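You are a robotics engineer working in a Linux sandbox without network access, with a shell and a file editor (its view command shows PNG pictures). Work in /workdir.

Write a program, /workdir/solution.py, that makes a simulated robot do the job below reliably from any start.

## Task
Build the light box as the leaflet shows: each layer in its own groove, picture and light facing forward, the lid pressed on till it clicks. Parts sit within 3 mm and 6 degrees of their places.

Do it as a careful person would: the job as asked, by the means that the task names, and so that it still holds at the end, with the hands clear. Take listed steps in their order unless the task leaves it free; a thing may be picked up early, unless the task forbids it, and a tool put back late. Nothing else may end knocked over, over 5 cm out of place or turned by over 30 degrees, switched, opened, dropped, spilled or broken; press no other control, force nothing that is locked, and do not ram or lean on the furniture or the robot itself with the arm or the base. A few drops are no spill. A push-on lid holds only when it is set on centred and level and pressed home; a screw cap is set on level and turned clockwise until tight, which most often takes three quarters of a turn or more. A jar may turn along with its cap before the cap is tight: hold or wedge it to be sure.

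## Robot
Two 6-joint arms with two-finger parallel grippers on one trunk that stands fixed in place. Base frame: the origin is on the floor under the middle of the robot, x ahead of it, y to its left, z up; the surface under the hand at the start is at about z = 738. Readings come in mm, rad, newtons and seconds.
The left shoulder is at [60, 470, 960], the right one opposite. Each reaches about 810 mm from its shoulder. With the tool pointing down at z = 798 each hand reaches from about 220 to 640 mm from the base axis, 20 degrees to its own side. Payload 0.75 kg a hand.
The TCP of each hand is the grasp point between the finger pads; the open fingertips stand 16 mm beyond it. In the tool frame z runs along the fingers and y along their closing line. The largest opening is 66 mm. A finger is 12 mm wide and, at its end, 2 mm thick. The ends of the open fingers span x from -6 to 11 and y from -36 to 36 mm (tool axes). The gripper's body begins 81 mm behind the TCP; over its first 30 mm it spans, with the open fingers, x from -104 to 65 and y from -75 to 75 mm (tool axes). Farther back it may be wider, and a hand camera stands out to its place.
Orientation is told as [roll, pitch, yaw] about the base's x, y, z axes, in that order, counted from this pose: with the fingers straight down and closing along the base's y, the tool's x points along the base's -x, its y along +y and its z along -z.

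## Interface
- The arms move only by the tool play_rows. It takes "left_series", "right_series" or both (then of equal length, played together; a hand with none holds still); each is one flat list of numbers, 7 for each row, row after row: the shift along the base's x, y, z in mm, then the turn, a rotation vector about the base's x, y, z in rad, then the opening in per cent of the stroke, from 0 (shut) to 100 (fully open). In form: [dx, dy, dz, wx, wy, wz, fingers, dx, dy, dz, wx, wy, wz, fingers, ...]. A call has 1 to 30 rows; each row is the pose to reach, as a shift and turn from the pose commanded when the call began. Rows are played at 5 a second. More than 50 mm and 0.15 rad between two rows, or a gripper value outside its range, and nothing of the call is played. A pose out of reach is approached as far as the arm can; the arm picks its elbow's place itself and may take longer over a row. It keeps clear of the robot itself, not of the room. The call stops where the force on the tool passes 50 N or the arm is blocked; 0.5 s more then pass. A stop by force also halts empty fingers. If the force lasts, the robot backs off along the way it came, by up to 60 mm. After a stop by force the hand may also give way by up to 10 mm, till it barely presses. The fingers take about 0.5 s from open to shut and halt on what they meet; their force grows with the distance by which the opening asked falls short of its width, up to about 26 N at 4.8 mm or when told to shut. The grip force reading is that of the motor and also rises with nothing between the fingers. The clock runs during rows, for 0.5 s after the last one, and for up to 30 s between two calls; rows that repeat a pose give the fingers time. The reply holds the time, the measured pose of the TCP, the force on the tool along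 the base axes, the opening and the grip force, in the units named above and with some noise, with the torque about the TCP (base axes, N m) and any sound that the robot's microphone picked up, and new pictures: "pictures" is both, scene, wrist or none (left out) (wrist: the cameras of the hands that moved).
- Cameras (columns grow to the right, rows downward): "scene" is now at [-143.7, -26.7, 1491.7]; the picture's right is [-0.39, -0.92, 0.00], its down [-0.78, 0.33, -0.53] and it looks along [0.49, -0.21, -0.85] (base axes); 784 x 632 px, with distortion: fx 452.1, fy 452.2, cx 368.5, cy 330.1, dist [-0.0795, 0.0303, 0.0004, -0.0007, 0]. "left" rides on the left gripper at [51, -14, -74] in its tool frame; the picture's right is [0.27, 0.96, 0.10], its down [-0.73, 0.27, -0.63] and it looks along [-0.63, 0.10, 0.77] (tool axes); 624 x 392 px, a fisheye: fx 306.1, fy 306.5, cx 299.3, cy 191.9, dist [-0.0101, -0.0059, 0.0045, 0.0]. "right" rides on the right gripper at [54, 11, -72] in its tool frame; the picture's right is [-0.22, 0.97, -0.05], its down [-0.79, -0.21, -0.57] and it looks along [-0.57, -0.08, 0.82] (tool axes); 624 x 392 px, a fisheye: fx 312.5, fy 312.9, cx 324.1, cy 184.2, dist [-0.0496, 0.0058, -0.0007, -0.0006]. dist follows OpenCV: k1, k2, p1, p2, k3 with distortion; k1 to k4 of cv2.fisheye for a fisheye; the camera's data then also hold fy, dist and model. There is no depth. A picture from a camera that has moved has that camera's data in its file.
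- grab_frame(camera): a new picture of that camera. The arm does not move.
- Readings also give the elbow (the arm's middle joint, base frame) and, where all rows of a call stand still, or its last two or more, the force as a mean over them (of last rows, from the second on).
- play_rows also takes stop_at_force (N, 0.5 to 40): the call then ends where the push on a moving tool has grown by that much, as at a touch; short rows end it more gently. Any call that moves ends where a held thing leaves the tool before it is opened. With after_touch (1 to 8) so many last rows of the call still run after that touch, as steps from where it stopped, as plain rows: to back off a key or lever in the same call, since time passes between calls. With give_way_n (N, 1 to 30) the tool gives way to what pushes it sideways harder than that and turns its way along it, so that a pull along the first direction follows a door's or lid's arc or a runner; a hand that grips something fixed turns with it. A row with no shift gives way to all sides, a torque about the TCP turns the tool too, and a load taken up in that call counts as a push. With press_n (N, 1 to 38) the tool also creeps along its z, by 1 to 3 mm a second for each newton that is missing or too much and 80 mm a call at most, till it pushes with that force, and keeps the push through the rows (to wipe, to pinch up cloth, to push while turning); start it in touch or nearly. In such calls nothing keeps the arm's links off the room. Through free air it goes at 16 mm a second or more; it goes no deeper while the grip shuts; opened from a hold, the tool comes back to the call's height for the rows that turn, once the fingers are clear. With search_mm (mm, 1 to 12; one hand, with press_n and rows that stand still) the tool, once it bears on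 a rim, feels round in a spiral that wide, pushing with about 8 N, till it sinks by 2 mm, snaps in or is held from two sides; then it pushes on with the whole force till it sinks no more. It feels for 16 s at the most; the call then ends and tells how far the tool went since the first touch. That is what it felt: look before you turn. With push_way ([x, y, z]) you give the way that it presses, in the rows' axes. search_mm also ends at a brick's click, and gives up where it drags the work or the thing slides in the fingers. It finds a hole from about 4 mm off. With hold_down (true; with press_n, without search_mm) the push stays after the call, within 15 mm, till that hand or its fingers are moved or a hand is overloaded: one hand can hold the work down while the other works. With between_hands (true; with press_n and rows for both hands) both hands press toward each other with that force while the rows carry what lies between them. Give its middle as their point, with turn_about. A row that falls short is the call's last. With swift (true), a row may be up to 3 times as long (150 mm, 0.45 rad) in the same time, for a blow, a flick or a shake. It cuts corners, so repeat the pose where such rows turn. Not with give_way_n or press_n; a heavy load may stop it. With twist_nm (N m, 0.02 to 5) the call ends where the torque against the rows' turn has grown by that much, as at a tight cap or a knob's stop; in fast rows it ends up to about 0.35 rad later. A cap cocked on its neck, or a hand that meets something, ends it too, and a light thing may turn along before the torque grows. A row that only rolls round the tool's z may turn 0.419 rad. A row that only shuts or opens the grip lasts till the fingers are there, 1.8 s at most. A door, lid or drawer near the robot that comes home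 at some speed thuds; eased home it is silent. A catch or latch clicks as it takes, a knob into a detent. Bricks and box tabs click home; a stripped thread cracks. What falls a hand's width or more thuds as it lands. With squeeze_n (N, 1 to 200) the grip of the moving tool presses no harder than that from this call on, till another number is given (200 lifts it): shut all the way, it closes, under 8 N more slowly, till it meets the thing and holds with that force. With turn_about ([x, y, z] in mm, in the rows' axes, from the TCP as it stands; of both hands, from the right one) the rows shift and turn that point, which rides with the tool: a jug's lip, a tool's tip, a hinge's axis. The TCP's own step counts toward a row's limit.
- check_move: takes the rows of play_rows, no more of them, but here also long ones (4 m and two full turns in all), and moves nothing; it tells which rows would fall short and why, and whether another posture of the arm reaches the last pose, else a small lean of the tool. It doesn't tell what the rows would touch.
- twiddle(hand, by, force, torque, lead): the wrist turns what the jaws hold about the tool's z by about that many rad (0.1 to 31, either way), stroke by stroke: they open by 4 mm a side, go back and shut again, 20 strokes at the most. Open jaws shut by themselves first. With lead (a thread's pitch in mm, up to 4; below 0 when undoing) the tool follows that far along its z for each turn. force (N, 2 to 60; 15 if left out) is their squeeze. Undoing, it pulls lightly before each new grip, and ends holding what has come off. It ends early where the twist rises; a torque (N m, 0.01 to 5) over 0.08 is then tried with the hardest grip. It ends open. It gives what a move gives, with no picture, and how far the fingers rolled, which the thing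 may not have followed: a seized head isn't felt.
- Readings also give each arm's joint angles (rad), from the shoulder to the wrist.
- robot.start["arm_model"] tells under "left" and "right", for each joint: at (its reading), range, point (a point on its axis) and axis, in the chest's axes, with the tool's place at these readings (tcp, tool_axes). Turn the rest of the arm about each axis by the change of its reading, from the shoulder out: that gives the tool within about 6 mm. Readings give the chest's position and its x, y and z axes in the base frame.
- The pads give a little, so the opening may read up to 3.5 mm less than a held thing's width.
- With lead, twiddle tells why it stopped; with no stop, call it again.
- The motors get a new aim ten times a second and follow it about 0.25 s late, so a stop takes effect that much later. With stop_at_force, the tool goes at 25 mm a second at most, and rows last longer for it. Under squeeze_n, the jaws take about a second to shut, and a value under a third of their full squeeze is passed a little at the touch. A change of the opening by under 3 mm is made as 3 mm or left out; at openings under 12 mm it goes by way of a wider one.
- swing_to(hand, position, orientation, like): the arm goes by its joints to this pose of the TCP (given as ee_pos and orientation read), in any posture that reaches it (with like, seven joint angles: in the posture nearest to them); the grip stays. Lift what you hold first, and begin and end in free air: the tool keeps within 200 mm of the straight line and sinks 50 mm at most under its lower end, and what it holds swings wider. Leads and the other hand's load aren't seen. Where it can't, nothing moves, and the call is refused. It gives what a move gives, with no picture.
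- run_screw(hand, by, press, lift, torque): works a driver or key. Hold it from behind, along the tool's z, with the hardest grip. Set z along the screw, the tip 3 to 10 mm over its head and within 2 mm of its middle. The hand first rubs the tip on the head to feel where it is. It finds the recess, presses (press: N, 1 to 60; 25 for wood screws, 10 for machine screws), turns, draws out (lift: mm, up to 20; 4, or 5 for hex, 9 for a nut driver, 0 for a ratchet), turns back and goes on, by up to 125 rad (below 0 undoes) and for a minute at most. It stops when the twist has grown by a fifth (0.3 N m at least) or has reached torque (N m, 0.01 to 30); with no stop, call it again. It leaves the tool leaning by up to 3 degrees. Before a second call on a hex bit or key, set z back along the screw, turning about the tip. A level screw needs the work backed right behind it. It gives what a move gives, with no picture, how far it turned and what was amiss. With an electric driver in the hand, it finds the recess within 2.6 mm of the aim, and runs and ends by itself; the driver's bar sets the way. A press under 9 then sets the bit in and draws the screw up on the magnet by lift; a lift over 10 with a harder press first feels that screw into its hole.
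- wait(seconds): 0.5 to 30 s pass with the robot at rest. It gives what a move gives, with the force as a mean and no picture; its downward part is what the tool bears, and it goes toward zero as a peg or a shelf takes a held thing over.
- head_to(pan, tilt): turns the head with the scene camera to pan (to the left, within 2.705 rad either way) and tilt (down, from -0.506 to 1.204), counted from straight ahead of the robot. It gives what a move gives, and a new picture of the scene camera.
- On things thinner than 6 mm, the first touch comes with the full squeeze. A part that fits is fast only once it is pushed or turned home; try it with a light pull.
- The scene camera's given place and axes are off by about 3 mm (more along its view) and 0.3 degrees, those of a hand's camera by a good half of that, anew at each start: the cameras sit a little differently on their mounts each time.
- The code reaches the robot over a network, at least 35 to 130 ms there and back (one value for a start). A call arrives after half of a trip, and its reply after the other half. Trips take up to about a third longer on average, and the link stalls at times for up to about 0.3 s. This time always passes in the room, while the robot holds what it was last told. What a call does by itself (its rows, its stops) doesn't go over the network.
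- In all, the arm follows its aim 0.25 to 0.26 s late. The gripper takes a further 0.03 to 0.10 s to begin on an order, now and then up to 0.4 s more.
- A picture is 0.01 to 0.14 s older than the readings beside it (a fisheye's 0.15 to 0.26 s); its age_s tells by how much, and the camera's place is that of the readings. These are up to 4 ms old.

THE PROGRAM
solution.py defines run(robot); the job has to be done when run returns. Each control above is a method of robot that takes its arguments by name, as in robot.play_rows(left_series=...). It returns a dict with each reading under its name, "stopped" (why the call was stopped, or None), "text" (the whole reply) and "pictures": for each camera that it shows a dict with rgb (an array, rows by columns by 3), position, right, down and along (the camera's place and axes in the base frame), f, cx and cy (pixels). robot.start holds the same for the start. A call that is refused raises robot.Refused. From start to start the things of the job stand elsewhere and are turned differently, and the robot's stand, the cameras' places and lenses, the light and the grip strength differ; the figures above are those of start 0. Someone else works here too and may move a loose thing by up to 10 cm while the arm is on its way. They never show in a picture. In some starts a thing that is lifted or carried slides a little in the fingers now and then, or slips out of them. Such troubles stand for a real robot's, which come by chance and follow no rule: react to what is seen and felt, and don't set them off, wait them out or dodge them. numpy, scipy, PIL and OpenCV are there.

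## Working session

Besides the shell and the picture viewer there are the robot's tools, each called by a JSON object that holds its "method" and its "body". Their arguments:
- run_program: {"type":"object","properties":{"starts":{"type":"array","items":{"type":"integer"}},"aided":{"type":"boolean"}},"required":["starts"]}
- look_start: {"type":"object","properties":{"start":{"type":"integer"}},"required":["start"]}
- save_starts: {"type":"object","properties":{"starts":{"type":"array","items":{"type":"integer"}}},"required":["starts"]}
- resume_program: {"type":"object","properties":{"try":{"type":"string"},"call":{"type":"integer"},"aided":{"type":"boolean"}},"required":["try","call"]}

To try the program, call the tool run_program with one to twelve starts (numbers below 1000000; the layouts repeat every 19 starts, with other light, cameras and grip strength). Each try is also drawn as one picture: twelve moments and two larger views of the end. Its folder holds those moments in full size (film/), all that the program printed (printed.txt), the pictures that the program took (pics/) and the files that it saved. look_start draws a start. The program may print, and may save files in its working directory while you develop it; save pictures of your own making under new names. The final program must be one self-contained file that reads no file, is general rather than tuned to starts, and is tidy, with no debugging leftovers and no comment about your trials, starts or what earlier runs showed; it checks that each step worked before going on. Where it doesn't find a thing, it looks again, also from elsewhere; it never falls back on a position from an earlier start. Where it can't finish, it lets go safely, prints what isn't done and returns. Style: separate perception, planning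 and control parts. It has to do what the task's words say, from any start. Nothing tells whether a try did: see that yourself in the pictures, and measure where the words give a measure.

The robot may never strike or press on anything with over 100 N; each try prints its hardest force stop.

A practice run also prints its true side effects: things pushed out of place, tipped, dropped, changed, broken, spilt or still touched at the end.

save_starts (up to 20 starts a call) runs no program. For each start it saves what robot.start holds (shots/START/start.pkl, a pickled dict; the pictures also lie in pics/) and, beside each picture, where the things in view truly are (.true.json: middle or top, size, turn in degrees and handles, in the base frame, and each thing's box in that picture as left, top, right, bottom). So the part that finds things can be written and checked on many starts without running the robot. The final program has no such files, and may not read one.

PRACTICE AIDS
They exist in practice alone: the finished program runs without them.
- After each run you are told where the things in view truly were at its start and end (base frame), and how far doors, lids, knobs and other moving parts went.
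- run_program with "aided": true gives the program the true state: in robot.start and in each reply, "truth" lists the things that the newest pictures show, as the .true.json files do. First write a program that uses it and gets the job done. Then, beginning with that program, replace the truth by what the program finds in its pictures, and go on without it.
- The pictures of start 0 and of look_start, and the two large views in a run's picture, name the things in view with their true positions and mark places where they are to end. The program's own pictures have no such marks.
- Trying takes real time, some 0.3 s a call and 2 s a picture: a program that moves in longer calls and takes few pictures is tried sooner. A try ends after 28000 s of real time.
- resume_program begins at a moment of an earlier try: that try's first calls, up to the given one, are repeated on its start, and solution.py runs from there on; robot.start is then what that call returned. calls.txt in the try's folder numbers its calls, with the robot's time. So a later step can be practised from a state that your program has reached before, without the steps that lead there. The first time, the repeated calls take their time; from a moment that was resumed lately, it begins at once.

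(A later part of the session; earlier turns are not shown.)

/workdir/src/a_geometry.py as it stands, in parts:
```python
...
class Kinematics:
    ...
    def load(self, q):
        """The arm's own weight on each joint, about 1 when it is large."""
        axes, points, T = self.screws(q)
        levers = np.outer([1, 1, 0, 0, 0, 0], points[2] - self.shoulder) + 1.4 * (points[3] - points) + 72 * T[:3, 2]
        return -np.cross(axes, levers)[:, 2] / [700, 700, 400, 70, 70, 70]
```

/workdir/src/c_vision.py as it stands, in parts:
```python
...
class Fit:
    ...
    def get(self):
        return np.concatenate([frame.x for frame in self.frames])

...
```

```bash
cd /workdir && cat src/f_planning.py
```

```text
# ======================================================================== planning

Grasp = namedtuple("Grasp", "pose way cost pivot", defaults=(0.0, np.zeros(3)))
Step = namedtuple("Step", "arm grasp place")
HOVER, RELEASE = 26.0, BITE - 2


def gap(a, b):
    return (cdist(a[:, :3], b[:, :3]) - a[:, 3:] - b[:, 3]).min()


def leaning(lean, camera):
    """Tool axes with the fingers closing along x and the hand leaning toward y; `camera` (1 or -1) picks its side."""
    along = -np.array([0, np.sin(lean), np.cos(lean)])
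    return np.column_stack([np.cross(camera * X, along), camera * X, along])


def layer_grasps(scale):
    """Ways to pinch the border of a layer; `way` leads from the part to the hand."""
    half, top = LAYER_HALF * scale, LAYER_HEIGHT * scale
    options = [((0, y, top), Z, 0, BITE, 0.3 + abs(y) / 100) for y in (-45, -22, 0, 22, 45)]
    for s in (-1, 1):
        options += [((0, s * y, top), Z, s * lean, BITE, ((lean - 28) / 40) ** 2 + (y / 70) ** 2)
                    for y in (0, 25, 48) for lean in (10, 20, 30, 40, 48, 56)]
        options += [((0, s * (half - 5), top), Z, s * lean, BITE - 5, 2.0) for lean in (40, 48, 54, 59, 64)]
        options += [((0, s * half, z), s * Y, s * lean, BITE, 0.8) for z in (0.5 * top, top - 18) for lean in (55, 72, 90)]
        options += [((0, s * 30, 0), -Z, s * lean, BITE, 0.4) for lean in (135, 160)]
    grasps = []
    for (spot, way, lean, bite, cost), camera in itertools.product(options, (1, -1)):
        R = leaning(lean * DEG, camera)
        depth = FINGERTIP * -(way @ R[:, 2]) - bite
        grasps.append(Grasp(pose(R, spot + way * depth), way, cost + max(0.0, -way @ R[:, 0]), spot - 7.5 * way))
    return grasps


def lid_grasps(scale):
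    grasps = []
    for turn, lean, camera in grid(np.arange(0, 360, 15), (0, 15, 28, 37), (1, -1)):
        R = rz(turn * DEG) @ leaning(lean * DEG, camera)
        height = LID_HEIGHT * scale + 3.5 + FINGERTIP * np.cos(lean * DEG) + 4 * np.sin(lean * DEG)
        spot = Z * height - R[:, 2] * (1, 1, 0) * 9
        grasps.append(Grasp(pose(R, spot), Z, ((lean - 10) / 40) ** 2 + max(0.0, -R[2, 0])))
    return grasps


def grasping(place, grasp, slant=0.0, back=0.0):
    """The tool pose for a grasp, slanted about the part's top edge and drawn back along the grasp's way."""
    return place @ pose(ry(slant), grasp.pivot + back * grasp.way) @ pose(p=-grasp.pivot) @ grasp.pose


def least_slant(arm, place, grasp):
    """How far a hand has to slant toward its shoulder to reach the top edge of a distant layer."""
    toward = np.sign(place[:3, 0] @ (arm.kin.shoulder - place[:3, 3]))
    for slant in toward * np.arange(41 if grasp.way[2] > 0 and grasp.pivot.any() else 0) * DEG:
        poses = [grasping(place, grasp, slant, back) for back in (0, HOLDER_HEIGHT)]
        if all(arm.kin.spare(T) > -20 and arm.kin.spare(arm.reading_for(T)) > 0.5 for T in poses):
            return slant
    return 0.0


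class Room:
    """Boxes that the arms keep clear of, and the berth that each is given in passing."""

    FAR = 3000.0

    def __init__(self, kit, arms, without=()):
        far = self.FAR
        work = [(T, *(extent(name) * kit.scale)) for name, T in kit.things(without)]
        work += [(kit.case, (x, -far, -far), (far, far, z)) for x, z in ((-far, 0), (140, 60), (168, 150), (190, 285))]
        body = [(np.eye(4), (-far, -far, -far), (140, far, 860))]
        body += [(pose(rz(turn), arm.kin.shoulder), (-98, -60, -far), (98, 60, -60))
                 for arm in arms for turn in (0, 60 * DEG, 120 * DEG)]
        self.berths = np.array([28.0] * len(work) + [55.0] * len(body))
        self.back = np.array([inv(box[0]) for box in work + body])
        self.low, self.high = (np.array([box[k] for box in work + body], float)[:, None] for k in (1, 2))

    def clearances(self, balls):
        points = balls[:, :3] @ self.back[:, :3, :3].transpose(0, 2, 1) + self.back[:, None, :3, 3]
        return (norm(points - np.clip(points, self.low, self.high)) - balls[:, 3]).min(1)


class Planner:
    """Chooses grasps, handovers, viewpoints and ways through free air."""

    def __init__(self, arms, kit):
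        self.arms, self.kit = arms, kit
        self.aside = 0  # degrees by which the viewpoints are moved, so that a new attempt looks from elsewhere

    def other(self, arm):
        return self.arms[arm is self.arms[0]]

    def balls(self, arm, q, width=None, loaded=True):
        """Balls that cover an arm, its hand and what it holds."""
        elbow, wrist, T = arm.kin.links(q)
        shares = np.linspace(0, 1, 7)[:, None]
        limbs = np.vstack([elbow + (wrist - elbow) * shares, elbow + (arm.kin.shoulder - elbow) * shares[1:4]])
        balls = [np.column_stack([limbs, np.full(len(limbs), 42.0)]),
                 moved(T, hand_balls(arm.width if width is None else width))]
        if loaded and arm.held:
            balls.append(moved(T @ arm.grip, part_balls(arm.held, self.kit.scale)))
        return np.vstack(balls)

    def strain(self, arm, poses, room, margin, balls):
        """The cost of taking up these poses: infinite where one is out of reach or too near to something."""
        cost = 0.0
        for T in poses:
            q = arm.joints_for(T)
            if q is None or np.any(room.clearances(moved(T, balls)) < margin):
                return np.inf
            spare = arm.kin.spare(arm.kin.forward(q))
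            limit = min((q - arm.kin.low).min(), (arm.kin.high - q).min(), q[4] - 0.22)
            cost = max(cost, 0.8 * ramp(spare, 30, 0) + ramp(spare, 7, 0) + 0.8 * ramp(limit, 0.25, 0))
        return cost

    def pick_cost(self, arm, grasp, place, room):
        slant = least_slant(arm, place, grasp)
        poses = [grasping(place, grasp, slant, back) for back in (0, HOLDER_HEIGHT if slant else BITE + 18)]
        strain = self.strain(arm, poses + [shift(z=HOLDER_HEIGHT) @ poses[0]], room, 7, hand_balls(30))
        return strain + grasp.cost + 14 * abs(slant) + 22 * slant ** 2

    def place_cost(self, arm, grasp, groove, room):
        if grasp.way[2] < 1:
            return np.inf
        top = (CASE_HEIGHT - CASE_FLOOR) * self.kit.scale + HOVER
        poses = [grasping(self.kit.seat(groove, height), grasp) for height in (top, RELEASE)]
        return 1.5 * self.strain(arm, poses, room, 7, HAND_BALLS) + grasp.cost

    def meeting(self, giver, given, taker, taken, room):
        """Where to hold a layer so that the other hand can take it, or None."""
        if min(gap(moved(given.pose, hand_balls(30)), moved(grasping(np.eye(4), taken, back=back), hand_balls(30)))
               for back in (0, 50)) < 22:
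            return None
        if gap(moved(grasping(np.eye(4), given, back=50), hand_balls(30)), moved(taken.pose, hand_balls(30))) < 22:
            return None
        left, right = (given, taken) if giver.side == "left" else (taken, given)
        wrists = [apply(grasp.pose, (0, 0, -200)) for grasp in (left, right)]
        across, middle = unit(wrists[0] - wrists[1]), (left.pose[:3, 3] + right.pose[:3, 3]) / 2
        up = np.cross(X, across)
        up *= np.sign(up @ (wrists[0] - middle) + 1e-6)
        R = np.array([np.cross(across, up), across, up])
        for x, height, turn in ((330, 290, 0), (330, 290, 20), (330, 290, -20), (400, 330, 0), (260, 330, 0)):
            place = pose(rx(turn * DEG) @ R, (x, 0, self.kit.case[2, 3] + height)) @ pose(p=-middle)
            if all(self.strain(arm, [grasping(place, grasp, back=back) for back in (0, 50)], room, 25, HAND_BALLS) < 0.5
                   for arm, grasp in ((giver, given), (taker, taken))):
                return place
        return None

    def layer_steps(self, name, groove, holder=None):
        """The cheapest chain of grasps that brings a layer to its groove: a pick, then handovers."""
        kit, grasps = self.kit, layer_grasps(self.kit.scale)
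        room = Room(kit, self.arms, [name, *kit.seated])
        order, queue, closed = itertools.count(), [], set()
        if holder:
            grasp = Grasp(inv(holder.grip), holder.way)
            queue.append((0.0, next(order), [Step(holder, grasp, holder.pose() @ holder.grip)], False))
        else:
            for arm, grasp in itertools.product(self.arms, [grasp for grasp in grasps if grasp.way[2] >= 0]):
                cost = self.pick_cost(arm, grasp, upright(kit.loose[name]), room)
                heapq.heappush(queue, (cost, next(order), [Step(arm, grasp, kit.loose[name])], False))
        while queue and queue[0][0] < np.inf:
            cost, _, steps, complete = heapq.heappop(queue)
            if complete:
                return steps
            arm, grasp, place = steps[-1]
            if (arm, id(grasp)) in closed:
                continue
            if place is None:
                place = self.meeting(steps[-2].arm, steps[-2].grasp, arm, grasp, room)
                if place is None:
                    continue
                steps = steps[:-1] + [Step(arm, grasp, place)]
            closed.add((arm, id(grasp)))
            heapq.heappush(queue, (cost + self.place_cost(arm, grasp, groove, room), next(order), steps, True))
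            for taken in grasps:
                step = Step(self.other(arm), taken, None)
                heapq.heappush(queue, (cost + 2.5 + taken.cost, next(order), steps + [step], False))
        raise Trouble("no hand can bring it to the case")

    def lid_step(self, holder=None):
        """The grasp for the lid, and its seat, which it fits either way round."""
        kit = self.kit
        room, best = Room(kit, self.arms, ["lid"]), (np.inf, None, None)
        if holder:
            place, options = holder.pose() @ holder.grip, [(holder, Grasp(inv(holder.grip), Z))]
        else:
            place, options = kit.loose["lid"], itertools.product(self.arms, lid_grasps(kit.scale))
        for arm, grasp in options:
            pick = 0.0 if holder else self.pick_cost(arm, grasp, place, room)
            for turn in (0, np.pi) if pick < best[0] else ():
                seat = kit.seat(None) @ pose(rz(turn))
                cost = pick + 1.5 * self.strain(arm, [grasping(seat, grasp, back=b) for b in (-10, 40)], room, 7, HAND_BALLS)
                cost += 0.3 * norm(twist(inv(seat) @ place)[:3])
                if cost < best[0]:
                    best = cost, Step(arm, grasp, place), seat
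        if best[1] is None:
            raise Trouble("no hand can bring it to the case")
        return best[1:]

    def resting_place(self, arm):
        """A free spot on the board where the held part can be laid down, or None."""
        kit, room = self.kit, Room(self.kit, self.arms)
        box = corners(*extent(arm.held)) * kit.scale
        leans = [0] if arm.held == "lid" else [65, -65, 115, -115, 45, -45, 135, -135]
        spots = grid(leans, (-135, -80, 0, 80), np.arange(-300, 301, 50), np.arange(0, 360, 45))
        for lean, x, y, turn in spots:
            R = rz(turn * DEG) @ ry(lean * DEG)
            place = kit.case @ pose(R, (x, y, -(box @ R[2]).min()) - R @ box.mean(0) * (1, 1, 0))
            poses = [shift(z=height) @ place @ inv(arm.grip) for height in (0, 120)]
            if (room.clearances(moved(shift(z=10) @ place, part_balls(arm.held, kit.scale))).min() > 0
                    and self.strain(arm, poses, room, 5, HAND_BALLS) < 1):
                return place
        return None

    def viewpoint(self, arm, choices, costs, stance, target, others):
        """The best joints from which a hand can see a target, or None.

        `stance` turns a choice into the tool's axes, the distance, and the angle of sight over the fingertips.
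        """
        room, eye, best = Room(self.kit, self.arms), arm.mount[:3, 3], (np.inf, None)
        for index in np.argsort(costs):
            if costs[index] > best[0]:
                break
            R, distance, over = stance(*choices[index])
            T = pose(R, target - R @ (eye + ry(over) @ unit(-eye) * distance))
            if self.strain(arm, [T], room, room.berths, hand_balls(STROKE)) < 0.6:
                q = arm.joints_for(T)
                cost = costs[index] + 0.5 * abs(q[3] - arm.q[3]) + max(0.0, abs(q[3]) - 2)
                if cost < best[0] and all(gap(self.balls(arm, q, STROKE), balls) > 45 for balls in others):
                    best = cost, q
        return best[1]

    def watchpost(self, arm, others, round_by=40):
        """Joints with which a hand sees the case and what is held over it."""
        side, case = np.sign(arm.kin.shoulder[1]), self.kit.case
        axes = np.column_stack([Z, -Y, X]) @ rot(np.cross(unit(-arm.mount[:3, 3]), Z) * 1.06)

        def stance(about, down, distance, roll):
            return case[:3, :3] @ rz(-side * about * DEG) @ ry(down * DEG) @ rx(roll * DEG) @ axes, distance, 0.0

        choices = grid(np.arange(10, 81, 10), (26, 35, 45), (330, 370, 420), np.arange(-75, 76, 25))
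        costs = norm((choices - (round_by + self.aside, 35, 330, 0)) / (15, 10, 50, 50))
        q = self.viewpoint(arm, choices, costs, stance, apply(case, (0, 0, 72)), others)
        if q is None:
            raise Trouble("there is no place to watch the case from")
        return q

    def lookout(self, step, name, others):
        """Joints with which a hand sees the face of a layer that it is to take, or None."""
        arm, grasp, place = step
        R = grasping(place, grasp, least_slant(arm, place, grasp))[:3, :3]
        normal = place[:3, 0] * np.sign(place[:3, 0] @ (place[:3, 3] - arm.kin.shoulder))
        axis = unit(np.cross(R @ -arm.mount[:3, 3], normal))

        def stance(swing, pitch, distance):
            return rot(normal * pitch * DEG) @ rot(axis * swing * DEG) @ R, distance, 12 * DEG

        choices = grid((25, 38, 52), np.arange(-80, 81, 20), (230, 280))
        costs = norm((choices - (38 + self.aside, 0, 230)) / (15, 25, 60))
        return self.viewpoint(arm, choices, costs, stance, apply(place, extent(name).mean(0)), others)

    def route(self, arm, goal, widening=0.15):
        """Waypoints in joint space that lead clear of everything to a goal, or None.

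        Where an end of the way is near to something, the berth widens with the distance from that end.
        """
        room, other = Room(self.kit, self.arms), self.other(arm)
        beside = self.balls(other, other.q)

        def clearances(q):
            balls = self.balls(arm, q)
            return np.r_[room.clearances(balls), gap(balls, beside)]

        ends = [(arm.kin.forward(q)[:3, 3], clearances(q) - 4) for q in (arm.q, goal)]

        def clear(a, b):
            for q in np.linspace(a, b, 3 + int(np.abs((b - a) * (3, 3, 2, 1, 1, 0.7)).max() / 0.09))[1:]:
                spot = arm.kin.forward(q)[:3, 3]
                needed = [least + widening * norm(spot - end) for end, least in ends]
                if np.any(clearances(q) < np.min([np.r_[room.berths, 40], *needed], 0)):
                    return False
            return True

        if gap(self.balls(arm, goal), beside) < 15:
            return None
        if clear(arm.q, goal):
            return [goal]
        offsets = [(0, 0, 0), (0, 0, 50), (-40, 0, 110), *np.random.default_rng(0).normal((-30, 0, 70), 70, (14, 3))]

        def detours(q):
            T = arm.kin.forward(q)
            poses = [shift(*offset) @ T for offset in offsets] + [T @ shift(z=-60), T @ shift(z=-130)]
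            return [q for q in [*map(arm.kin.inverse, poses), arm.home] if arm.kin.allows(q, 0)]

        outward = [q for q in detours(arm.q) if clear(arm.q, q)]
        inward = [q for q in detours(goal) if clear(q, goal)]
        pairs = sorted(itertools.product(outward, inward),
                       key=lambda pair: norm(np.diff([arm.q, *pair, goal], axis=0)).sum())
        return next(([a, b, goal] for a, b in pairs if clear(a, b)), None)
```

```bash
cd /workdir && cat src/e_measure.py src/d_survey.py src/z_dev.py
```

```text
# ======================================================================== perception: measuring with the cameras

class ReadingError:
    """Where a hand truly is, as a twist from its reading: a Gaussian process over the joint angles."""

    OFFSET = np.array([12, 12, 12, 20, 20, 20]) * 1e-3
    FLEX = np.array([0, 10, 10, 15, 15, 0]) * 1e-3
    BASE = np.array([0.006] * 3 + [4.0] * 3)
    TOOL = np.array([0.03] * 3 + [3.0] * 3)
    LOCAL = np.array([0.006] * 3 + [1.5] * 3)
    NOISE = np.array([0.002] * 3 + [0.5] * 3)

    def __init__(self, kin):
        self.kin, self.samples = kin, []

    def causes(self, q):
        J, T = self.kin.jacobian(q), self.kin.forward(q)
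        back, lever = T[:3, :3].T, T[:3, 3] - self.kin.shoulder
        base = np.block([[back, np.zeros((3, 3))], [back @ np.cross(np.eye(3), lever).T, back]])
        return np.hstack([J * self.OFFSET, J * self.FLEX * self.kin.load(q), base * self.BASE, np.diag(self.TOOL)])

    def nearness(self, a, b):
        return np.kron(np.exp(-0.5 * cdist(a, b, "sqeuclidean") / 0.6 ** 2), np.diag(self.LOCAL ** 2))

    def learn(self, q, error, covariance):
        self.samples.append((q, self.causes(q), error, covariance + np.diag(self.NOISE ** 2)))
        self.joints, causes, errors, noises = zip(*self.samples)
        self.known = np.vstack(causes)
        self.precision = np.linalg.inv(self.known @ self.known.T + self.nearness(self.joints, self.joints)
                                       + block_diag(*noises))
        self.weights = self.precision @ np.concatenate(errors)

    def links(self, q):
        return self.causes(q) @ self.known.T + self.nearness([q], self.joints)

    def mean(self, q):
        return untwist(self.links(q) @ self.weights) if self.samples else np.eye(4)

    def spread(self, q):
        covariance = self.causes(q) @ self.causes(q).T + np.diag(self.LOCAL ** 2 + self.NOISE ** 2)
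        if self.samples:
            covariance -= self.links(q) @ self.precision @ self.links(q).T
        return np.linalg.cholesky(covariance)


Glance = namedtuple("Glance", "arm shot hand")


class Eyes:
    """Keeps the kit's places, the hands' true poses and the grips up to date. The case is the landmark."""

    def __init__(self, robot, arms, kit):
        self.robot, self.arms, self.kit = robot, arms, kit
        self.overview, self.head_error = None, np.eye(4)

    def body(self, name, frame):
        return Body(SHAPES[name], frame, self.kit.scale)

    def screens(self, without, glances=()):
        """All that can hide something, apart from the things named."""
        screens = [self.body(name, Frame(T)) for name, T in self.kit.things(without)]
        for arm in self.arms:
            hand = next((glance.hand for glance in glances if glance.arm is arm), None) or Frame(arm.pose())
            screens.append(Body(hand_shape(arm.width), hand, 1.0))
            if arm.held and arm.held not in without:
                screens.append(self.body(arm.held, Frame(arm.grip, parent=hand)))
        return screens

    def look_around(self, spot):
        """Turns the head to a spot and takes a picture."""
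        way = spot - self.robot.start["pictures"]["scene"]["position"] * np.array([1, 0, 1])
        down = np.arctan2(-way[2], np.hypot(way[0], way[1]))
        self.robot.head_to(pan=float(np.arctan2(way[1], way[0])), tilt=float(min(down, 1.2)))
        self.robot.wait(seconds=0.5)
        view = View(self.robot.grab_frame(camera="scene")["pictures"]["scene"])
        self.overview = Shot(view, Frame(view.told @ self.head_error, [0.3 * DEG] * 3 + [2.5, 2.5, 4]))

    def find_case(self):
        """Looks for the case in the overview, at its last place and anywhere; the first time it also gives the scale."""
        kit, first = self.kit, self.kit.case is None
        plan = Floorplan(self.overview, BOARD_LEVEL if first else kit.case[2, 3], (220, -650), (800, 650))
        score, found = plan.find("case", np.arange(-48, 49, 4) * DEG, kit.scale)
        best = 0.45, None
        for place in [found] * int(score > 0.6) if first else [kit.case, found]:
            frame = Frame(place, [0, 0, 3 * DEG, 8, 8, 7, 0.03] if first else [0, 0, 5 * DEG, 25, 25, 0])
            fit = Fit([self.overview], [self.body("case", frame)], [frame], [] if first else self.screens(["case"]))
            match = fit.solve(4, 0.7, slide=0 if first else 48)
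            if match.share > best[0] and match.count > 30:
                best = match.share, frame
        if best[1] is not None:
            kit.case, kit.scale = best[1].world(), kit.scale * best[1].growth()
        return best[1] is not None

    def find_part(self, name):
        """Looks for a part round the case in the overview."""
        kit = self.kit
        plan = Floorplan(self.overview, kit.case[2, 3], kit.case[:2, 3] - (330, 480), kit.case[:2, 3] + (250, 480))
        turns = heading(kit.case) + (np.arange(-90, 90, 5) if name == "lid" else np.arange(-40, 41, 4)) * DEG
        score, place = plan.find(name, turns, kit.scale)
        if name == "panel":
            back_score, back = plan.find("panel back", turns, kit.scale)
            if back_score > min(score, LEAST_SCORE[name]):
                score, place = back_score, back @ pose(rz(np.pi))
        if score < LEAST_SCORE.get(name, 0.55):
            return False
        frame = Frame(place, [0, 0 if name == "lid" else 2 * DEG, 4 * DEG, 4, 3, 0])
        Fit([self.overview], [self.body(name, frame)], [frame], [self.body("holder", Frame(place))]).settle(3)
        kit.note(name, frame.world())
        return True

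    def glance(self, arm):
        arm.rest()
        view = View(self.robot.grab_frame(camera=arm.side)["pictures"][arm.side])
        hand = Frame(arm.pose(), 1.5 * arm.error.spread(arm.q))
        return Glance(arm, Shot(view, Frame(arm.mount, parent=hand)), hand)

    def register(self, glance, glances):
        """Finds where a hand is from how it sees the case."""
        hand, prior = glance.hand, glance.hand.basis
        loose = Frame(self.kit.case, [0.2 * DEG, 0.2 * DEG, 0.7 * DEG, 2.5, 2.5, 0.5])
        fit = Fit([glance.shot], [self.body("case", loose)], [hand, loose], self.screens(["case"], glances))
        if fit.match().count < 45:
            return False
        sure = norm(prior[:3].ravel()) < 1.5 * DEG
        match = fit.solve(9, 0.8, 2) if sure else Match(0, 0)
        if match.share < 0.7:
            fit.put(0 * fit.get())
            match = fit.solve(10, 0.8, slide=24 if sure else 48)
        if match.share < 0.6 or match.count < 40:
            fit.put(0 * fit.get())
            return False
        hand.T, hand.x = self.kit.case @ inv(loose.world()) @ hand.world(), 0 * hand.x
        return True

    def learn(self, glance, glances, name="case", place=None):
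        """Adds a glance that is fitted to a thing to what is known of its arm's reading error."""
        arm, hand = glance.arm, glance.hand
        free = Frame(hand.world(), [3 * DEG] * 3 + [10] * 3)
        thing = self.body(name, Frame(self.kit.case if place is None else place))
        Fit([Shot(glance.shot.view, Frame(arm.mount, parent=free))], [thing], [free], self.screens([name], glances)).climb(2)
        found = free.world() if place is None else hand.world()
        arm.error.learn(arm.q, twist(inv(arm.read) @ found), free.covariance[:6, :6] / 2)
        hand.reset(found, 1.5 * arm.error.spread(arm.q))

    def calibrate(self):
        """Sets the kit's scale and height by the overview and both hands' views of the case."""
        kit = self.kit
        glances = [self.glance(arm) for arm in self.arms]
        seen = [glance for glance in glances if self.register(glance, glances)]
        for glance in seen:
            hand = glance.hand
            hand.T, hand.x = glance.arm.pose(), np.linalg.solve(hand.basis[:6], twist(inv(glance.arm.pose()) @ hand.T))
        frame = Frame(kit.case, [0, 0, 2 * DEG, 8, 8, 7, 0.02])
        Fit([self.overview] + [glance.shot for glance in seen], [self.body("case", frame)],
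            [frame, self.overview.frame] + [glance.hand for glance in seen],
            self.screens(["case"], glances)).climb(2).climb(2)
        kit.case, kit.scale = frame.world(), kit.scale * frame.growth()
        self.head_error = inv(self.overview.view.told) @ self.overview.frame.world()
        for glance in seen:
            self.learn(glance, glances)
        return seen

    def anchor(self, arms):
        """Takes a picture with each of these hands and ties it to the case where that is in view."""
        glances = [self.glance(arm) for arm in arms]
        seen = [glance for glance in glances if self.register(glance, glances)]
        for glance in seen:
            self.learn(glance, glances)
        return glances, seen

    def refine(self, name, glances):
        """Measures a loose part more closely, by the overview and the glances that show it."""
        frame = Frame(self.kit.loose[name], [0, 0 if name == "lid" else 2 * DEG, 2 * DEG, 3, 3, 0])
        shots = [self.overview] + [glance.shot for glance in glances]
        fingers = [Body(hand_shape(STROKE), glance.hand, 1.0) for glance in glances]
        Fit(shots, [self.body(name, frame)], [frame], self.screens([name]) + fingers).settle(7)
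        self.kit.note(name, frame.world())

    def sight(self, arm, name, place, spread, least):
        """Measures a part from the hand that is about to take it; the `least` share of its edges has to be seen."""
        (glance,), seen = self.anchor([arm])
        middle = shift(z=0.75 * extent(name)[1, 2] * self.kit.scale)
        frame = Frame(place @ middle, spread, tail=inv(middle))
        fit = Fit([glance.shot], [self.body(name, frame)], [frame, glance.hand], self.screens([name], [glance]))
        match = fit.solve(24, 0.7)
        if match.share < least or match.count < 20:
            raise Trouble("it is not where it was")
        if not seen:
            self.learn(glance, [glance], name, frame.world())
        return arm.pose() @ inv(glance.hand.world()) @ frame.world()

    def find_in_hand(self, holder, hand, shot, screens):
        """The grip that suits a shot best, or None. It looks farther afield for a part that may have slid."""
        lid, best = holder.held == "lid", (0.42, None)
        spread = [3 * DEG] * 3 + [4, 2, 4] if lid else [0.8 * DEG, 5 * DEG, 0.8 * DEG, 4, 1, 4]
        grip = holder.grip if lid else between_pads(holder.grip)
        slides = np.random.default_rng(0).normal(size=(12, 6)) * (0, 12 * DEG, 0, 10, 0, 8)
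        for tries, slide in [(4, np.zeros(6))] + [(1, slide) for slide in slides]:
            frame, hand.x = Frame(untwist(slide), spread, hand, grip), 0 * hand.x
            share = Fit([shot], [self.body(holder.held, frame)], [frame, hand], screens).solve(18, 0.7, tries).share
            if share > best[0] + 0.03:
                best = share, frame, hand.x
            if share > 0.7:
                break
        if best[1] is not None:
            hand.x = best[2]
        return best[1]

    def gauge(self, holder, watcher):
        """Measures the held part against the case, with the cameras of both hands, and corrects the grip."""
        glances, seen = self.anchor([watcher, holder])
        if not seen:
            raise Trouble("the case is not where it was")
        name, hand = holder.held, glances[1].hand
        shots, screens = [glance.shot for glance in glances], self.screens([name], glances)
        frame = self.find_in_hand(holder, hand, shots[0], screens)
        if frame is None:
            return None
        part = self.body(name, frame)
        Fit(shots, [part], [frame, hand], screens).settle(7)
        Fit(shots, [part, self.body("case", Frame(self.kit.case))], [frame] + [glance.hand for glance in glances],
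            self.screens([name, "case"], glances)).climb(3).climb(2)
        holder.grip = inv(holder.pose()) @ frame.world()
        return frame.world()

    def inspect(self, name, seat):
        """How high a part that was let go stands over its seat, or None where it isn't seen there."""
        glances, seen = self.anchor(self.arms)
        best = 0.46, None
        for height in (0, 10, 20) if seen else ():
            frame = Frame(seat @ shift(z=height), [0.7 * DEG, 0.3 * DEG, 0.3 * DEG, 0.5, 0.7, 3])
            fit = Fit([glance.shot for glance in seen], [self.body(name, frame)], [frame], self.screens([name], glances))
            share = fit.solve(5, 0.6, 2).share - 0.006 * height
            if share > best[0]:
                best = share, (inv(seat) @ frame.world())[2, 3]
        return best[1]


# ======================================================================== perception: finding things from afar

def spots(x, y, z):
    return grid(*(np.atleast_1d(axis) for axis in (x, y, z)))


def signature(name):
    """What a thing looks like from the front: (look, points, weight), with weights under 0 where the look ends."""
    across, upward = np.linspace(-56, 56, 7), np.linspace(25, 85, 4)
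    face = spots(0, across, upward + 5)
    around = np.vstack([spots(0, across, 112), spots(0, (-76, 76), upward)])
    if name == "case":
        return [("dark", spots(38, (-50, 0, 50), (30, 65, 100)), 0.3), ("dark", spots((-30, 10), (-30, 30), 9), 0.2),
                ("wood", spots(np.linspace(-38, 30, 7), (-66, 66), CASE_HEIGHT), 0.3),
                ("wood", spots(-42, (-65, 65), (20, 50, 80, 105)), 0.2),
                ("dark", spots(-54, across, 0), -0.3), ("dark", spots(53, across, CASE_HEIGHT), -0.15),
                ("dark", spots((-40, 40), (-95, 95), 60), -0.2)]
    if name == "lid":
        ring = lambda x, y, z: np.vstack([spots((-x, x), across, z), spots((-30, 0, 30), (-y, y), z)])
        return [("dark", ring(39, 71, LID_HEIGHT), 0.6), ("dark", ring(58, 90, 6), -0.6),
                ("brass", spots((-4, 4), (-4, 4), 25), 0.4)]
    if name == "panel back":
        rim = np.vstack([spots(0, (-38, 38), (26, 36, 46)), spots(0, (-20, 0, 20), 60)])
        return [("dark", spots(0, (-21, 0, 21), (29, 43)), 0.5), ("pale", rim, 0.25), ("dark", rim, -0.3),
                ("pale", spots(0, across, (70, 90)), 0.15), ("ridge", spots(0, across, 101), 0.1),
                ("dark", face[face[:, 2] > 60], -0.8)]
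    if name == "pane":
        return [("glass", face, 0.6), ("glass", around, -0.6), ("ridge", spots(0, across, 100), 0.4)]
    if name in ("night", "panel"):
        return [(name, face, 1.0), (name, around, -1.0)]
    bars = np.vstack([spots(0, across, 95), spots(0, (-62, 62), upward)])
    return [(name, bars, 1.0), (name, around, -0.6), (name, spots(0, across[1:-1], 78), -0.5)]


LEAST_SCORE = {"panel": 0.8, "pane": 0.45, "lid": 0.7}


class Floorplan:
    """Slides the signature of a thing over the level of the board in one picture."""

    CELL, RIM = 3.0, 40

    def __init__(self, shot, level, low, high):
        self.shot, self.level, self.planes, self.maps = shot, level, {}, {}
        axes = [np.arange(a - self.CELL * self.RIM, b + self.CELL * self.RIM, self.CELL) for a, b in zip(low, high)]
        self.cells = grid(*axes, [0]).reshape(len(axes[0]), -1, 3)
        self.middle = tuple(slice(len(axis) // 3, 2 * len(axis) // 3) for axis in axes)

    def map(self, look):
        view = self.shot.view
        if look not in self.maps:
            if look == "ridge":
                lower = cv2.morphologyEx(view.grey, cv2.MORPH_OPEN, np.ones((7, 1), np.uint8))
                found = cv2.dilate(ramp(view.grey / (lower + 0.02), 1.03, 1.12), np.ones((2, 1), np.uint8))
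            elif look == "blue":
                found = view.colour @ (-2, 1, 1) / (view.grey + 0.05)
            elif look == "glass":
                board = np.median(self.plane("blue", 0)[self.middle][self.plane("pale", 0)[self.middle] > 0.9])
                found = ramp(self.map("blue") - board, 0.02, 0.1) * self.map("pale")
            else:
                found = likeness(look, view.colour)
            self.maps[look] = found.astype(np.float32)
        return self.maps[look]

    def plane(self, look, height):
        if (look, height) not in self.planes:
            px = self.shot.view.project(apply(inv(self.shot.frame.world()), self.cells + Z * (self.level + height)))
            self.planes[look, height] = sample(self.map(look), px) * self.shot.view.inside(px)
        return self.planes[look, height]

    def find(self, name, headings, scale=1.0):
        """The best score, 1 at the most, and the pose that has it."""
        rim, (rows, columns) = self.RIM, self.cells.shape[:2]
        best = -np.inf, None
        for turn in headings:
            score = np.zeros((rows - 2 * rim, columns - 2 * rim), np.float32)
            for look, points, weight in signature(name):
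                for x, y, z in scale * points @ rz(turn).T:
                    i, j = int(round(x / self.CELL)), int(round(y / self.CELL))
                    plane = self.plane(look, round(z))
                    score += np.float32(weight / len(points)) * plane[rim + i:rows - rim + i, rim + j:columns - rim + j]
            score = cv2.GaussianBlur(score, (0, 0), 0.7)
            if score.max() > best[0]:
                i, j = np.unravel_index(score.argmax(), score.shape)
                best = score.max(), pose(rz(turn), self.cells[rim + i, rim + j] + Z * self.level)
        return best




# ---------------------------------------------------------------- DEV ONLY
import pickle, traceback, time as _time
np.set_printoptions(precision=1, suppress=True, linewidth=200)
LOG = []
def tw(T):
    t = twist(T); return np.r_[t[:3] / DEG, t[3:]]
def desc(st):
    g = st.grasp.pose; lean = np.arctan2(-g[1, 2], -g[2, 2]) / DEG
    return f"{st.arm.side[0].upper()}(y{g[1,3]:.0f} z{g[2,3]:.0f} l{lean:.0f}{'^' if st.grasp.way@g[:3,0]>=0 else 'v'}{' s%.0f'%(sl/DEG) if (sl := least_slant(st.arm, st.place, st.grasp)) else ''})"
import sys
def _fix_aim(name, kw):
    if name == 'play_rows':
        v = sys._getframe(2).f_locals; arm = v['self']; row = np.reshape(kw[arm.side + '_series'], (-1, 7))[-1]
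        arm.aim = arm.kin.inverse(pose(rot(row[3:6]) @ v['origin'][:3, :3], v['origin'][:3, 3] + row[:3]))
_NOTES = []
def DEBUG(*a):
    a = [''.join(desc(s) for s in x) if isinstance(x, list) and x and isinstance(x[0], Step) else x for x in a]
    _NOTES.append(f"#{len(LOG) - 1} " + ' '.join(str(x) for x in a))
class _Spy:
    def __init__(s, robot):
        s._old = pickle.load(open(RESUME[0], 'rb'))[:RESUME[1] + 1] if RESUME and robot.start['time'] > 0 else []
        s._r = robot; s.start = s._old[0][2] if s._old else robot.start; s.Refused = robot.Refused; LOG.append(('start', {}, s.start))
    def __getattr__(s, name):
        def call(**kw):
            while len(LOG) < len(s._old) and s._old[len(LOG)][0] == 'wait' != name: LOG.append(s._old[len(LOG)])
            if len(LOG) < len(s._old):
                if name == 'wait' != s._old[len(LOG)][0]: return next(l[2] for l in LOG[::-1] if 'time' in l[2])
                n, k, r = s._old[len(LOG)]
                assert n == name and ('left_series' in k) == ('left_series' in kw), ('diverged', len(LOG), n, name)
                _fix_aim(n, k); LOG.append((n, k, r)); _NOTES.clear(); return r
            r = getattr(s._r, name)(**kw); LOG.append((name, kw, r))
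            x = [l for l in r['text'].split('\n') if l.strip() and not l.startswith(('left_', 'right_', 'chest', 'head', 'time', 'right joints allow', 'left joints allow', 'taken'))]
            if x and name != 'check_move': DEBUG(name, ' '.join(x)[:230])
            return r
        return call
_run = run
def run(robot):
    t0 = _time.time(); c0 = _time.process_time()
    try: _run(_Spy(robot))
    except Exception: print(traceback.format_exc()[-700:])
    finally:
        pickle.dump(LOG, open('log.pkl', 'wb'))
        open('notes.txt', 'w').write('\n'.join(_NOTES) + '\n')
        print('calls', len(LOG), 'pics', sum(l[0] == 'grab_frame' for l in LOG), 'real', round(_time.time() - t0), 'cpu', round(_time.process_time() - c0))
```

```bash
cd /workdir && grep -n -i -E "plan|TROUBLE" runs/015_start22/notes.txt; cat tmp/depth.py; cat tmp/rows.py; cat tmp/calls.py; ls tmp/*.py
```

```text
2:#27 plan panel R(y60 z92 l54v s4)L(y-30 z9 l-135^)R(y0 z91 l-30^)
10:#103 plan night R(y0 z91 l-30^)
17:#138 plan hill R(y0 z91 l-30^)
24:#173 plan fir R(y0 z91 l-30^)
32:#218 plan stag L(y25 z90 l40^)R(y-25 z91 l-30^)
34:#232 TROUBLE stag the fingers missed it
35:#240 plan stag L(y25 z90 l40^)R(y-25 z91 l-30^)
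36:#253 TROUBLE stag the fingers missed it
37:#261 plan stag L(y25 z90 l40^)R(y-25 z91 l-30^)
38:#274 TROUBLE stag the fingers missed it
39:#282 plan stag L(y25 z90 l40^)R(y-25 z91 l-30^)
40:#295 TROUBLE stag the fingers missed it
41:#303 plan stag L(y25 z90 l40^)R(y-25 z91 l-30^)
42:#316 TROUBLE stag the fingers missed it
exec(open('/workdir/tmp/snaplib.py').read())
last=None
for rn,st,make,T in snaps(sys.argv[1],'gauge'):
    j,(h,w)=make();key=(rn,h.held);s=j.kit.scale
    if h.held=='lid': continue
    f=lambda g:np.r_[(apply(inv(g),16*Z)-(0,0,LAYER_HEIGHT*s))[1:],np.arctan2(-inv(g)[1,2],-inv(g)[2,2])/DEG].round().astype(int)
    if key!=last: print();print(rn,st['end'],h.side[0],h.held,f(h.grip),end=':')
    else: print(f(h.grip),end='')
    last=key
import pickle,numpy as np,sys,glob
np.set_printoptions(precision=1,suppress=True,linewidth=200)
L=pickle.load(open(glob.glob('/workdir/runs/'+sys.argv[1])[0]+'/log.pkl','rb'))
for i in range(int(sys.argv[2]),int(sys.argv[3])+1):
    n,k,r=L[i]
    for s in('left','right'):
        if s+'_series' in k:
            R=np.reshape(k[s+'_series'],(-1,7));print(i,s[0],r['time'],r[s+'_ee_pos'],'F',r[s+'_wrist_force'],'w',r[s+'_grip_width']);print((R[:,:6]*[1,1,1,1e3,1e3,1e3]).T)
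    if len(sys.argv)>4:
        for o in r.get('truth') or []:
            if sys.argv[4] in o['name']: print(i,o['name'],o['centre'],o['yaw'],o.get('tilt'))
import pickle,sys,glob,numpy as np
L=pickle.load(open(glob.glob('/workdir/runs/'+sys.argv[1])[0]+'/log.pkl','rb'))
np.set_printoptions(precision=1,suppress=True,linewidth=200)
for i,(n,k,r) in enumerate(L):
    if not int(sys.argv[2])<=i<=int(sys.argv[3]) or n!='play_rows': continue
    o={a:b for a,b in k.items() if not a.endswith('series')}
    if len(sys.argv)>4 and not o: continue
    for s in ('left','right'):
        if s+'_series' in k:
            R=np.reshape(k[s+'_series'],(-1,7));print(i,s[0],len(R),'d',R[-1,:3],f'o{R[-1,6]:.0f}','p',np.array(r[s+'_ee_pos']),'F',np.array(r[s+'_wrist_force']),'w',r[s+'_grip_width'],*o.values(),'STOP' if r['stopped'] else '')
tmp/audit.py
tmp/b_bak.py
tmp/ba.py
tmp/calls.py
tmp/d7.py
tmp/dbg.py
tmp/depth.py
tmp/dry.py
tmp/ed.py
tmp/feas.py
tmp/kfit.py
tmp/lagdata.py
tmp/lagfit.py
tmp/lagnow.py
tmp/lagtrace.py
tmp/lifts.py
tmp/mont.py
tmp/moves.py
tmp/plan.py
tmp/plot.py
tmp/rect.py
tmp/replay.py
tmp/rows.py
tmp/snap.py
tmp/snaplib.py
tmp/stopfit.py
tmp/summ.py
tmp/t1.py
tmp/t10.py
tmp/t11.py
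tmp/t12.py
tmp/t13.py
tmp/t14.py
tmp/t2.py
tmp/t3.py
tmp/t4.py
tmp/t5.py
tmp/t6.py
tmp/t7.py
tmp/t8.py
tmp/t9.py
tmp/tg.py
tmp/tg2.py
tmp/tg3.py
tmp/ti.py
tmp/ts.py
tmp/why.py
tmp/wp.py
```

```bash
cd /workdir && python3 tmp/calls.py 015_start22 218 233; python3 - <<'E'
import pickle,numpy as np
L=pickle.load(open('runs/015_start22/log.pkl','rb'))
for i in range(218,233):
    n,k,r=L[i]
    print(i,n,k if n!='play_rows' else '', r.get('left_orientation'), r.get('left_grasp_force'))
    for o in r.get('truth') or []:
        if 'stag' in o['name'] and n=='grab_frame': print('   ',o)
E
cat tmp/replay.py; ls runs/015_start22 runs/015_start22/film
```

```text
219 l 27 d [ -38.6  160.5 -122.1] o100 p [352.  129.8 821.3] F [ 10.  -11.   -5.4] w 65.7 
220 l 23 d [119.3  58.7  93.1] o100 p [474.4 184.  913.6] F [10.3 -5.3 -6.8] w 65.7 
223 l 12 d [ 61.  -52.1 -19.5] o100 p [533.8 132.1 906.4] F [-18.6   5.8  -0.3] w 65.7 
226 l 4 d [ -3.5   1.9 -40.4] o42 p [531.4 134.4 870.2] F [ 2.5 -2.3  4.7] w 27.6 
228 l 8 d [  5.   -1.8 -28. ] o42 p [533.  133.9 837.3] F [-6.5  3.  -0.5] w 27.6 13.507673304948892 STOP
229 l 3 d [0. 0. 0.] o0 p [533.  133.8 838.9] F [-13.9   6.3   0.4] w 0.0 200 
230 l 3 d [0. 0. 0.] o42 p [533.4 133.7 838.8] F [ 2.  -0.5  1. ] w 27.9 
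231 l 5 d [-2.  -0.  64.5] o42 p [529.7 134.8 882.8] F [-1.  -0.4 -7.5] w 27.9 
233 l 2 d [-1.7  0.5 17.1] o42 p [530.6 134.2 900. ] F [-0.3  0.  -7.4] w 27.9 
218 grab_frame {'camera': 'right'} None None
    {'name': 'stag layer', 'centre': [525.0, 104.0, 800.0], 'size': [130.0, 2.0, 97.0], 'yaw': -96.0, 'tilt': 3, 'foot_top_z': [751.0, 848.0]}
219 play_rows  [-0.118, -0.253, -0.848] 0.1
220 play_rows  [-0.848, 0.579, 1.107] 0.0
221 wait {'seconds': 0.5} [-0.848, 0.579, 1.107] 0.1
222 grab_frame {'camera': 'left'} None None
    {'name': 'stag layer', 'centre': [525.0, 104.0, 800.0], 'size': [130.0, 2.0, 97.0], 'yaw': -96.0, 'tilt': 3, 'foot_top_z': [751.0, 848.0]}
223 play_rows  [0.012, 0.745, 1.508] 0.2
224 wait {'seconds': 0.5} [0.012, 0.744, 1.508] 0.0
225 grab_frame {'camera': 'left'} None None
    {'name': 'stag layer', 'centre': [525.0, 104.0, 800.0], 'size': [130.0, 2.0, 97.0], 'yaw': -96.0, 'tilt': 3, 'foot_top_z': [751.0, 848.0]}
226 play_rows  [0.03, 0.733, 1.52] 0.0
227 wait {'seconds': 0.5} [0.035, 0.733, 1.524] 0.1
228 play_rows  [0.038, 0.73, 1.527] 0.0
229 play_rows  [0.045, 0.73, 1.531] 24.0
230 play_rows  [0.042, 0.728, 1.531] 0.0
231 play_rows  [0.063, 0.726, 1.545] 0.1
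232 wait {'seconds': 0.5} [0.061, 0.726, 1.545] 0.1
"""replay.py RUN [from to]: re-runs the current code on a logged run, draws fits of calls in [from,to]"""
exec(open('/workdir/tmp/dbg.py').read())
_src=open('/workdir/src/z_dev.py').read().split('_NOTES = []')[0];exec(_src)
RUN=glob.glob('/workdir/runs/'+sys.argv[1])[0];L=pickle.load(open(RUN+'/log.pkl','rb'))
lo,hi=(int(sys.argv[2]),int(sys.argv[3])) if len(sys.argv)>3 else (0,10**6)
class Done(BaseException): pass
class Fake:
    class Refused(Exception): pass
    def __init__(s): s.start=L[0][2];s.i=0
    def __getattr__(s,name):
        def call(**kw):
            if name=='wait' and s.i+1<len(L) and L[s.i+1][0]!='wait': return next(l[2] for l in L[s.i::-1] if 'time' in l[2])
            s.i+=1
            while s.i<len(L) and L[s.i][0]=='wait'!=name: s.i+=1
            if s.i>=len(L) or s.i>hi: raise Done()
            if L[s.i][0]!=name or set(kw)&{'left_series','right_series'}!=set(L[s.i][1])&{'left_series','right_series'}: print('DIVERGED at',s.i,name,L[s.i][0]);raise Done()
            _fix_aim(name,L[s.i][1]);return L[s.i][2]
        return call
F=Fake();IMS=[]
def DEBUG(*a):
    if F.i<lo: return
    a=[''.join(desc(s) for s in x) if isinstance(x,list) and x and isinstance(x[0],Step) else x for x in a]
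    if F.i>=lo: print(f'#{F.i}',*a)
def truth(name):
    for l in L[F.i::-1]:
        for o in l[2].get('truth') or []:
            if o['name']==TN[name]: return o
_solve=Fit.solve
def solve(s,*a,**k):
    t0=time.time();m=_solve(s,*a,**k);who=sys._getframe(1).f_code.co_name
    if F.i>=lo:
        print(f'#{F.i}',who,f'{m.share:.2f} n{m.count:.0f} t{time.time()-t0:.1f}',*[(f.basis@f.x)[:6]/([DEG]*3+[1]*3) for f in s.frames])
        if who!='register' or m.share<.75 or len(sys.argv)>4:
            for sh in s.shots: IMS.append(draw(sh,s.bodies,s.screens,1,f'{F.i} {who} {m.share:.2f}')[-392:,:624] if sh.view.fisheye else draw(sh,s.bodies,s.screens,1)[120:512,80:704])
    return m
Fit.solve=solve
_t=open(RUN+'/solution.py').read().split('\nRESUME = ')
if len(_t)>1: exec(_t[-1].split('\n',1)[1])
if __name__=='__main__':
    try: run(F)
    except Done: pass
    except Exception: print(traceback.format_exc()[-300:])
    if IMS: tile(IMS[-12:],3)
runs/015_start22:
calls.txt
film
film.png
log.pkl
notes.txt
pics
printed.txt
solution.py

runs/015_start22/film:
00_0s.png
01_17s.png
02_67s.png
03_98s.png
04_124s.png
05_177s.png
06_221s.png
07_305s.png
08_368s.png
09_404s.png
10_471s.png
11_503s.png
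```

```bash
cd /workdir && cat > tmp/widths.py <<'E'
import pickle,numpy as np,glob,re,sys,collections
from scipy.spatial.transform import Rotation as Ro
res=collections.defaultdict(list)
for d in sorted(glob.glob('runs/'+sys.argv[1])):
    L=pickle.load(open(d+'/log.pkl','rb'))
    plans=[(int(m[1]),m[2],m[3]) for m in re.finditer(r'#(\d+) plan (\w+) (.*)',open(d+'/notes.txt').read())]
    for (a,name,p),b in zip(plans,[x[0] for x in plans[1:]]+[len(L)]):
        if name not in('hill','fir','stag'): continue
        steps=re.findall(r'[LR]\(.*?\)',p);k=0;tr=None
        for i in range(a,b):
            n,kw,r=L[i]
            for o in r.get('truth') or []:
                if name in o['name']: tr=o
            if kw.get('squeeze_n')==200 and k<len(steps):
                s='left' if 'left_series' in kw else 'right'
                R=Ro.from_euler('xyz',r[s+'_orientation']).as_matrix()@np.diag([-1,1,-1]);tip=np.array(r[s+'_ee_pos'])+16*R[:,2]
                res[re.sub(r'[LR]\(y-?\d+ z\d+ l-?','',steps[k])+('H' if k else '')].append(f"{r[s+'_grip_width']}"+(f"@{tr['foot_top_z'][1]-tip[2]:.0f}" if k==0 and tr else ''));k+=1
for k in sorted(res): print(k,*res[k])
E
python3 tmp/widths.py '01[45]_*'
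```

```text
20^ s-28) 2.6@15
20^) 1.9@21 1.9@40
30^) 1.9@24 1.9@22 1.8@18 2.0@17 1.8@18 1.8@20 2.0@21 2.0@22 2.0@21 1.8@25 1.8@20 1.8@18 1.7@17 1.7@21
30^)H 2.0
40^ s-4) 2.0@7 2.0@18
40^) 1.8@24 0.0@23 0.0@24 0.0@23 0.0@20 0.0@22 2.0@22 0.2@27 1.8@24 1.8@19 2.0@12 2.0@17 2.0@23 1.7@18 1.7@36 0.0@23
48^ s-1) 1.9@32 1.6@10
48^) 2.2@9 1.9@12 1.8@18 2.0@25 1.8@17 1.9@19
56^) 1.7@25 1.9@17
56^)H 1.9
```

```bash
cd /workdir && export OMP_NUM_THREADS=1; time python3 tmp/replay.py 015_start22 219 233
```

```text
#222 sight 0.97 n128 t0.1 [-0.1 -0.2  0.  -1.3  1.7 -0.1] [ 0.1  0.1  0.1  1.3 -1.   0.9]
#225 sight 0.65 n96 t0.3 [ 0.1  0.7 -0.2 -0.6 -0.1 -0.5] [ 1.   0.5  0.5  5.2 -2.7 -5.7]
#232 TROUBLE stag the fingers missed it
real	0m22.136s
user	0m20.745s
sys	0m1.252s
```

View /workdir/tmp/a.png

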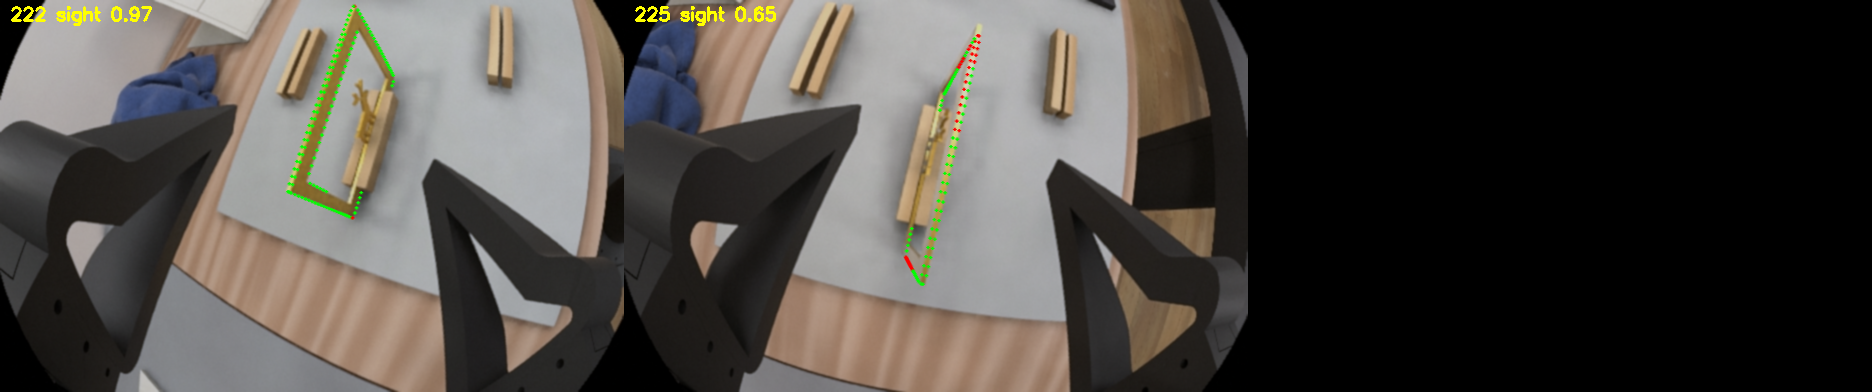

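```bash
cd /workdir && export OMP_NUM_THREADS=1; cat tmp/snap.py tmp/snaplib.py; ls tmp/*.pkl tmp/snaps* 2>/dev/null | head; nproc
```

```text
"""snap.py RUN...: replays each run with ITS OWN code and saves the state before each gauge/sight/inspect"""
import sys,glob,pickle,copy,os
for rn in [r for a in sys.argv[1:] for r in sorted(glob.glob('/workdir/runs/'+a))]:
    if os.path.exists(rn+'/snaps.pkl'): continue
    own=open(rn+'/solution.py').read().split('# ---------------------------------------------------------------- DEV ONLY')[0]
    src=open('/workdir/tmp/replay.py').read().replace("_src=open(","exec(OWN)\n_src=open(",1)
    sys.argv=['x',rn[14:],'100000','100000'];G={'__name__':'x','sys':sys,'OWN':own};exec(src,G)
    S=[]
    def wrap(name):
        f=getattr(G['Eyes'],name)
        def g(s,*a):
            for arm in s.arms:
                if name!='sight' or arm is a[0]: pass
            st=dict(kind=name,i=G['F'].i,kit=copy.deepcopy(s.kit.__dict__),
                arms=[dict({k:copy.deepcopy(v) for k,v in arm.__dict__.items() if k not in('robot','kin','error','lag')},samples=[(q,e,c) for q,_,e,c in arm.error.samples]) for arm in s.arms],
                args=[x.side if isinstance(x,G['Arm']) else x for x in a])
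            S.append(st);r=f(s,*a);st['result']=r[0] if name=='sight' else r;st['end']=G['F'].i;return r
        setattr(G['Eyes'],name,g)
    for n in('gauge','sight','inspect'): wrap(n)
    try: G['run'](G['F'])
    except BaseException as e: pass
    pickle.dump([s for s in S if 'end' in s],open(rn+'/snaps.pkl','wb'));print(rn[14:],len(S),G['F'].i,len(G['L']))
exec(open('/workdir/tmp/dbg.py').read())
np.set_printoptions(precision=1)
def DEBUG(*a): pass
class Pics:
    class Refused(Exception): pass
    def __init__(s,L,st): s.start=L[0][2];s.part=L[st['i']+1:st['end']+1];s.last=[l[2] for l in L[:st['end']+1] if 'left_orientation' in l[2]][-1]
    def wait(s,**k): return s.last
    def grab_frame(s,camera): return next(l[2] for l in s.part if l[1].get('camera')==camera)
def snaps(pattern,kind):
    for rn in sorted(glob.glob('/workdir/runs/'+pattern)):
        if not glob.glob(rn+'/snaps.pkl'): continue
        L=pickle.load(open(rn+'/log.pkl','rb'))
        for st in pickle.load(open(rn+'/snaps.pkl','rb')):
            if st['kind']!=kind: continue
            def make(st=st):
                j=Job(Pics(L,st));j.kit.__dict__.update(st['kit'])
                for arm,a in zip(j.arms,st['arms']):
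                    arm.__dict__.update({k:v for k,v in a.items() if k!='samples'})
                    sm=a['samples'];N=np.diag(arm.error.NOISE**2)
                    arm.error.samples=[(q,arm.error.causes(q),e,c) for q,e,c in sm[:-1]]
                    if sm: arm.error.learn(sm[-1][0],sm[-1][1],sm[-1][2]-N)
                return j,[j.arms[x=='right'] if isinstance(x,str) and x in('left','right') else x for x in st['args']]
            T={}
            for l in L[:st['end']+1]:
                for o in l[2].get('truth') or []: T[o['name']]=o
            yield rn[14:].replace('_start','_'),st,make,T
tmp/lag.pkl
tmp/lag2.pkl
1
```

```bash
cd /workdir && export OMP_NUM_THREADS=1; (python3 tmp/snap.py '015_start2*' '015_start0' '015_start60' > tmp/s1.txt 2>&1 &) ; python3 tmp/snap.py '015_start3*' '015_start4*' '015_start89' > tmp/s2.txt 2>&1; sleep 20; cat tmp/s1.txt tmp/s2.txt
```

```text
The light box is built.
015_start21 56 451 452
Not fitted: stag, pane, lid (stag: the fingers missed it)
015_start22 39 321 322
The light box is built.
015_start24 43 314 315
The light box is built.
015_start27 61 431 432
The light box is built.
015_start0 42 315 316
The light box is built.
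015_start60 58 422 423
The light box is built.
015_start33 51 415 416
The light box is built.
015_start35 53 405 406
The light box is built.
015_start37 53 395 396
The light box is built.
015_start41 55 417 418
The light box is built.
015_start45 49 349 350
The light box is built.
015_start89 68 521 522
```

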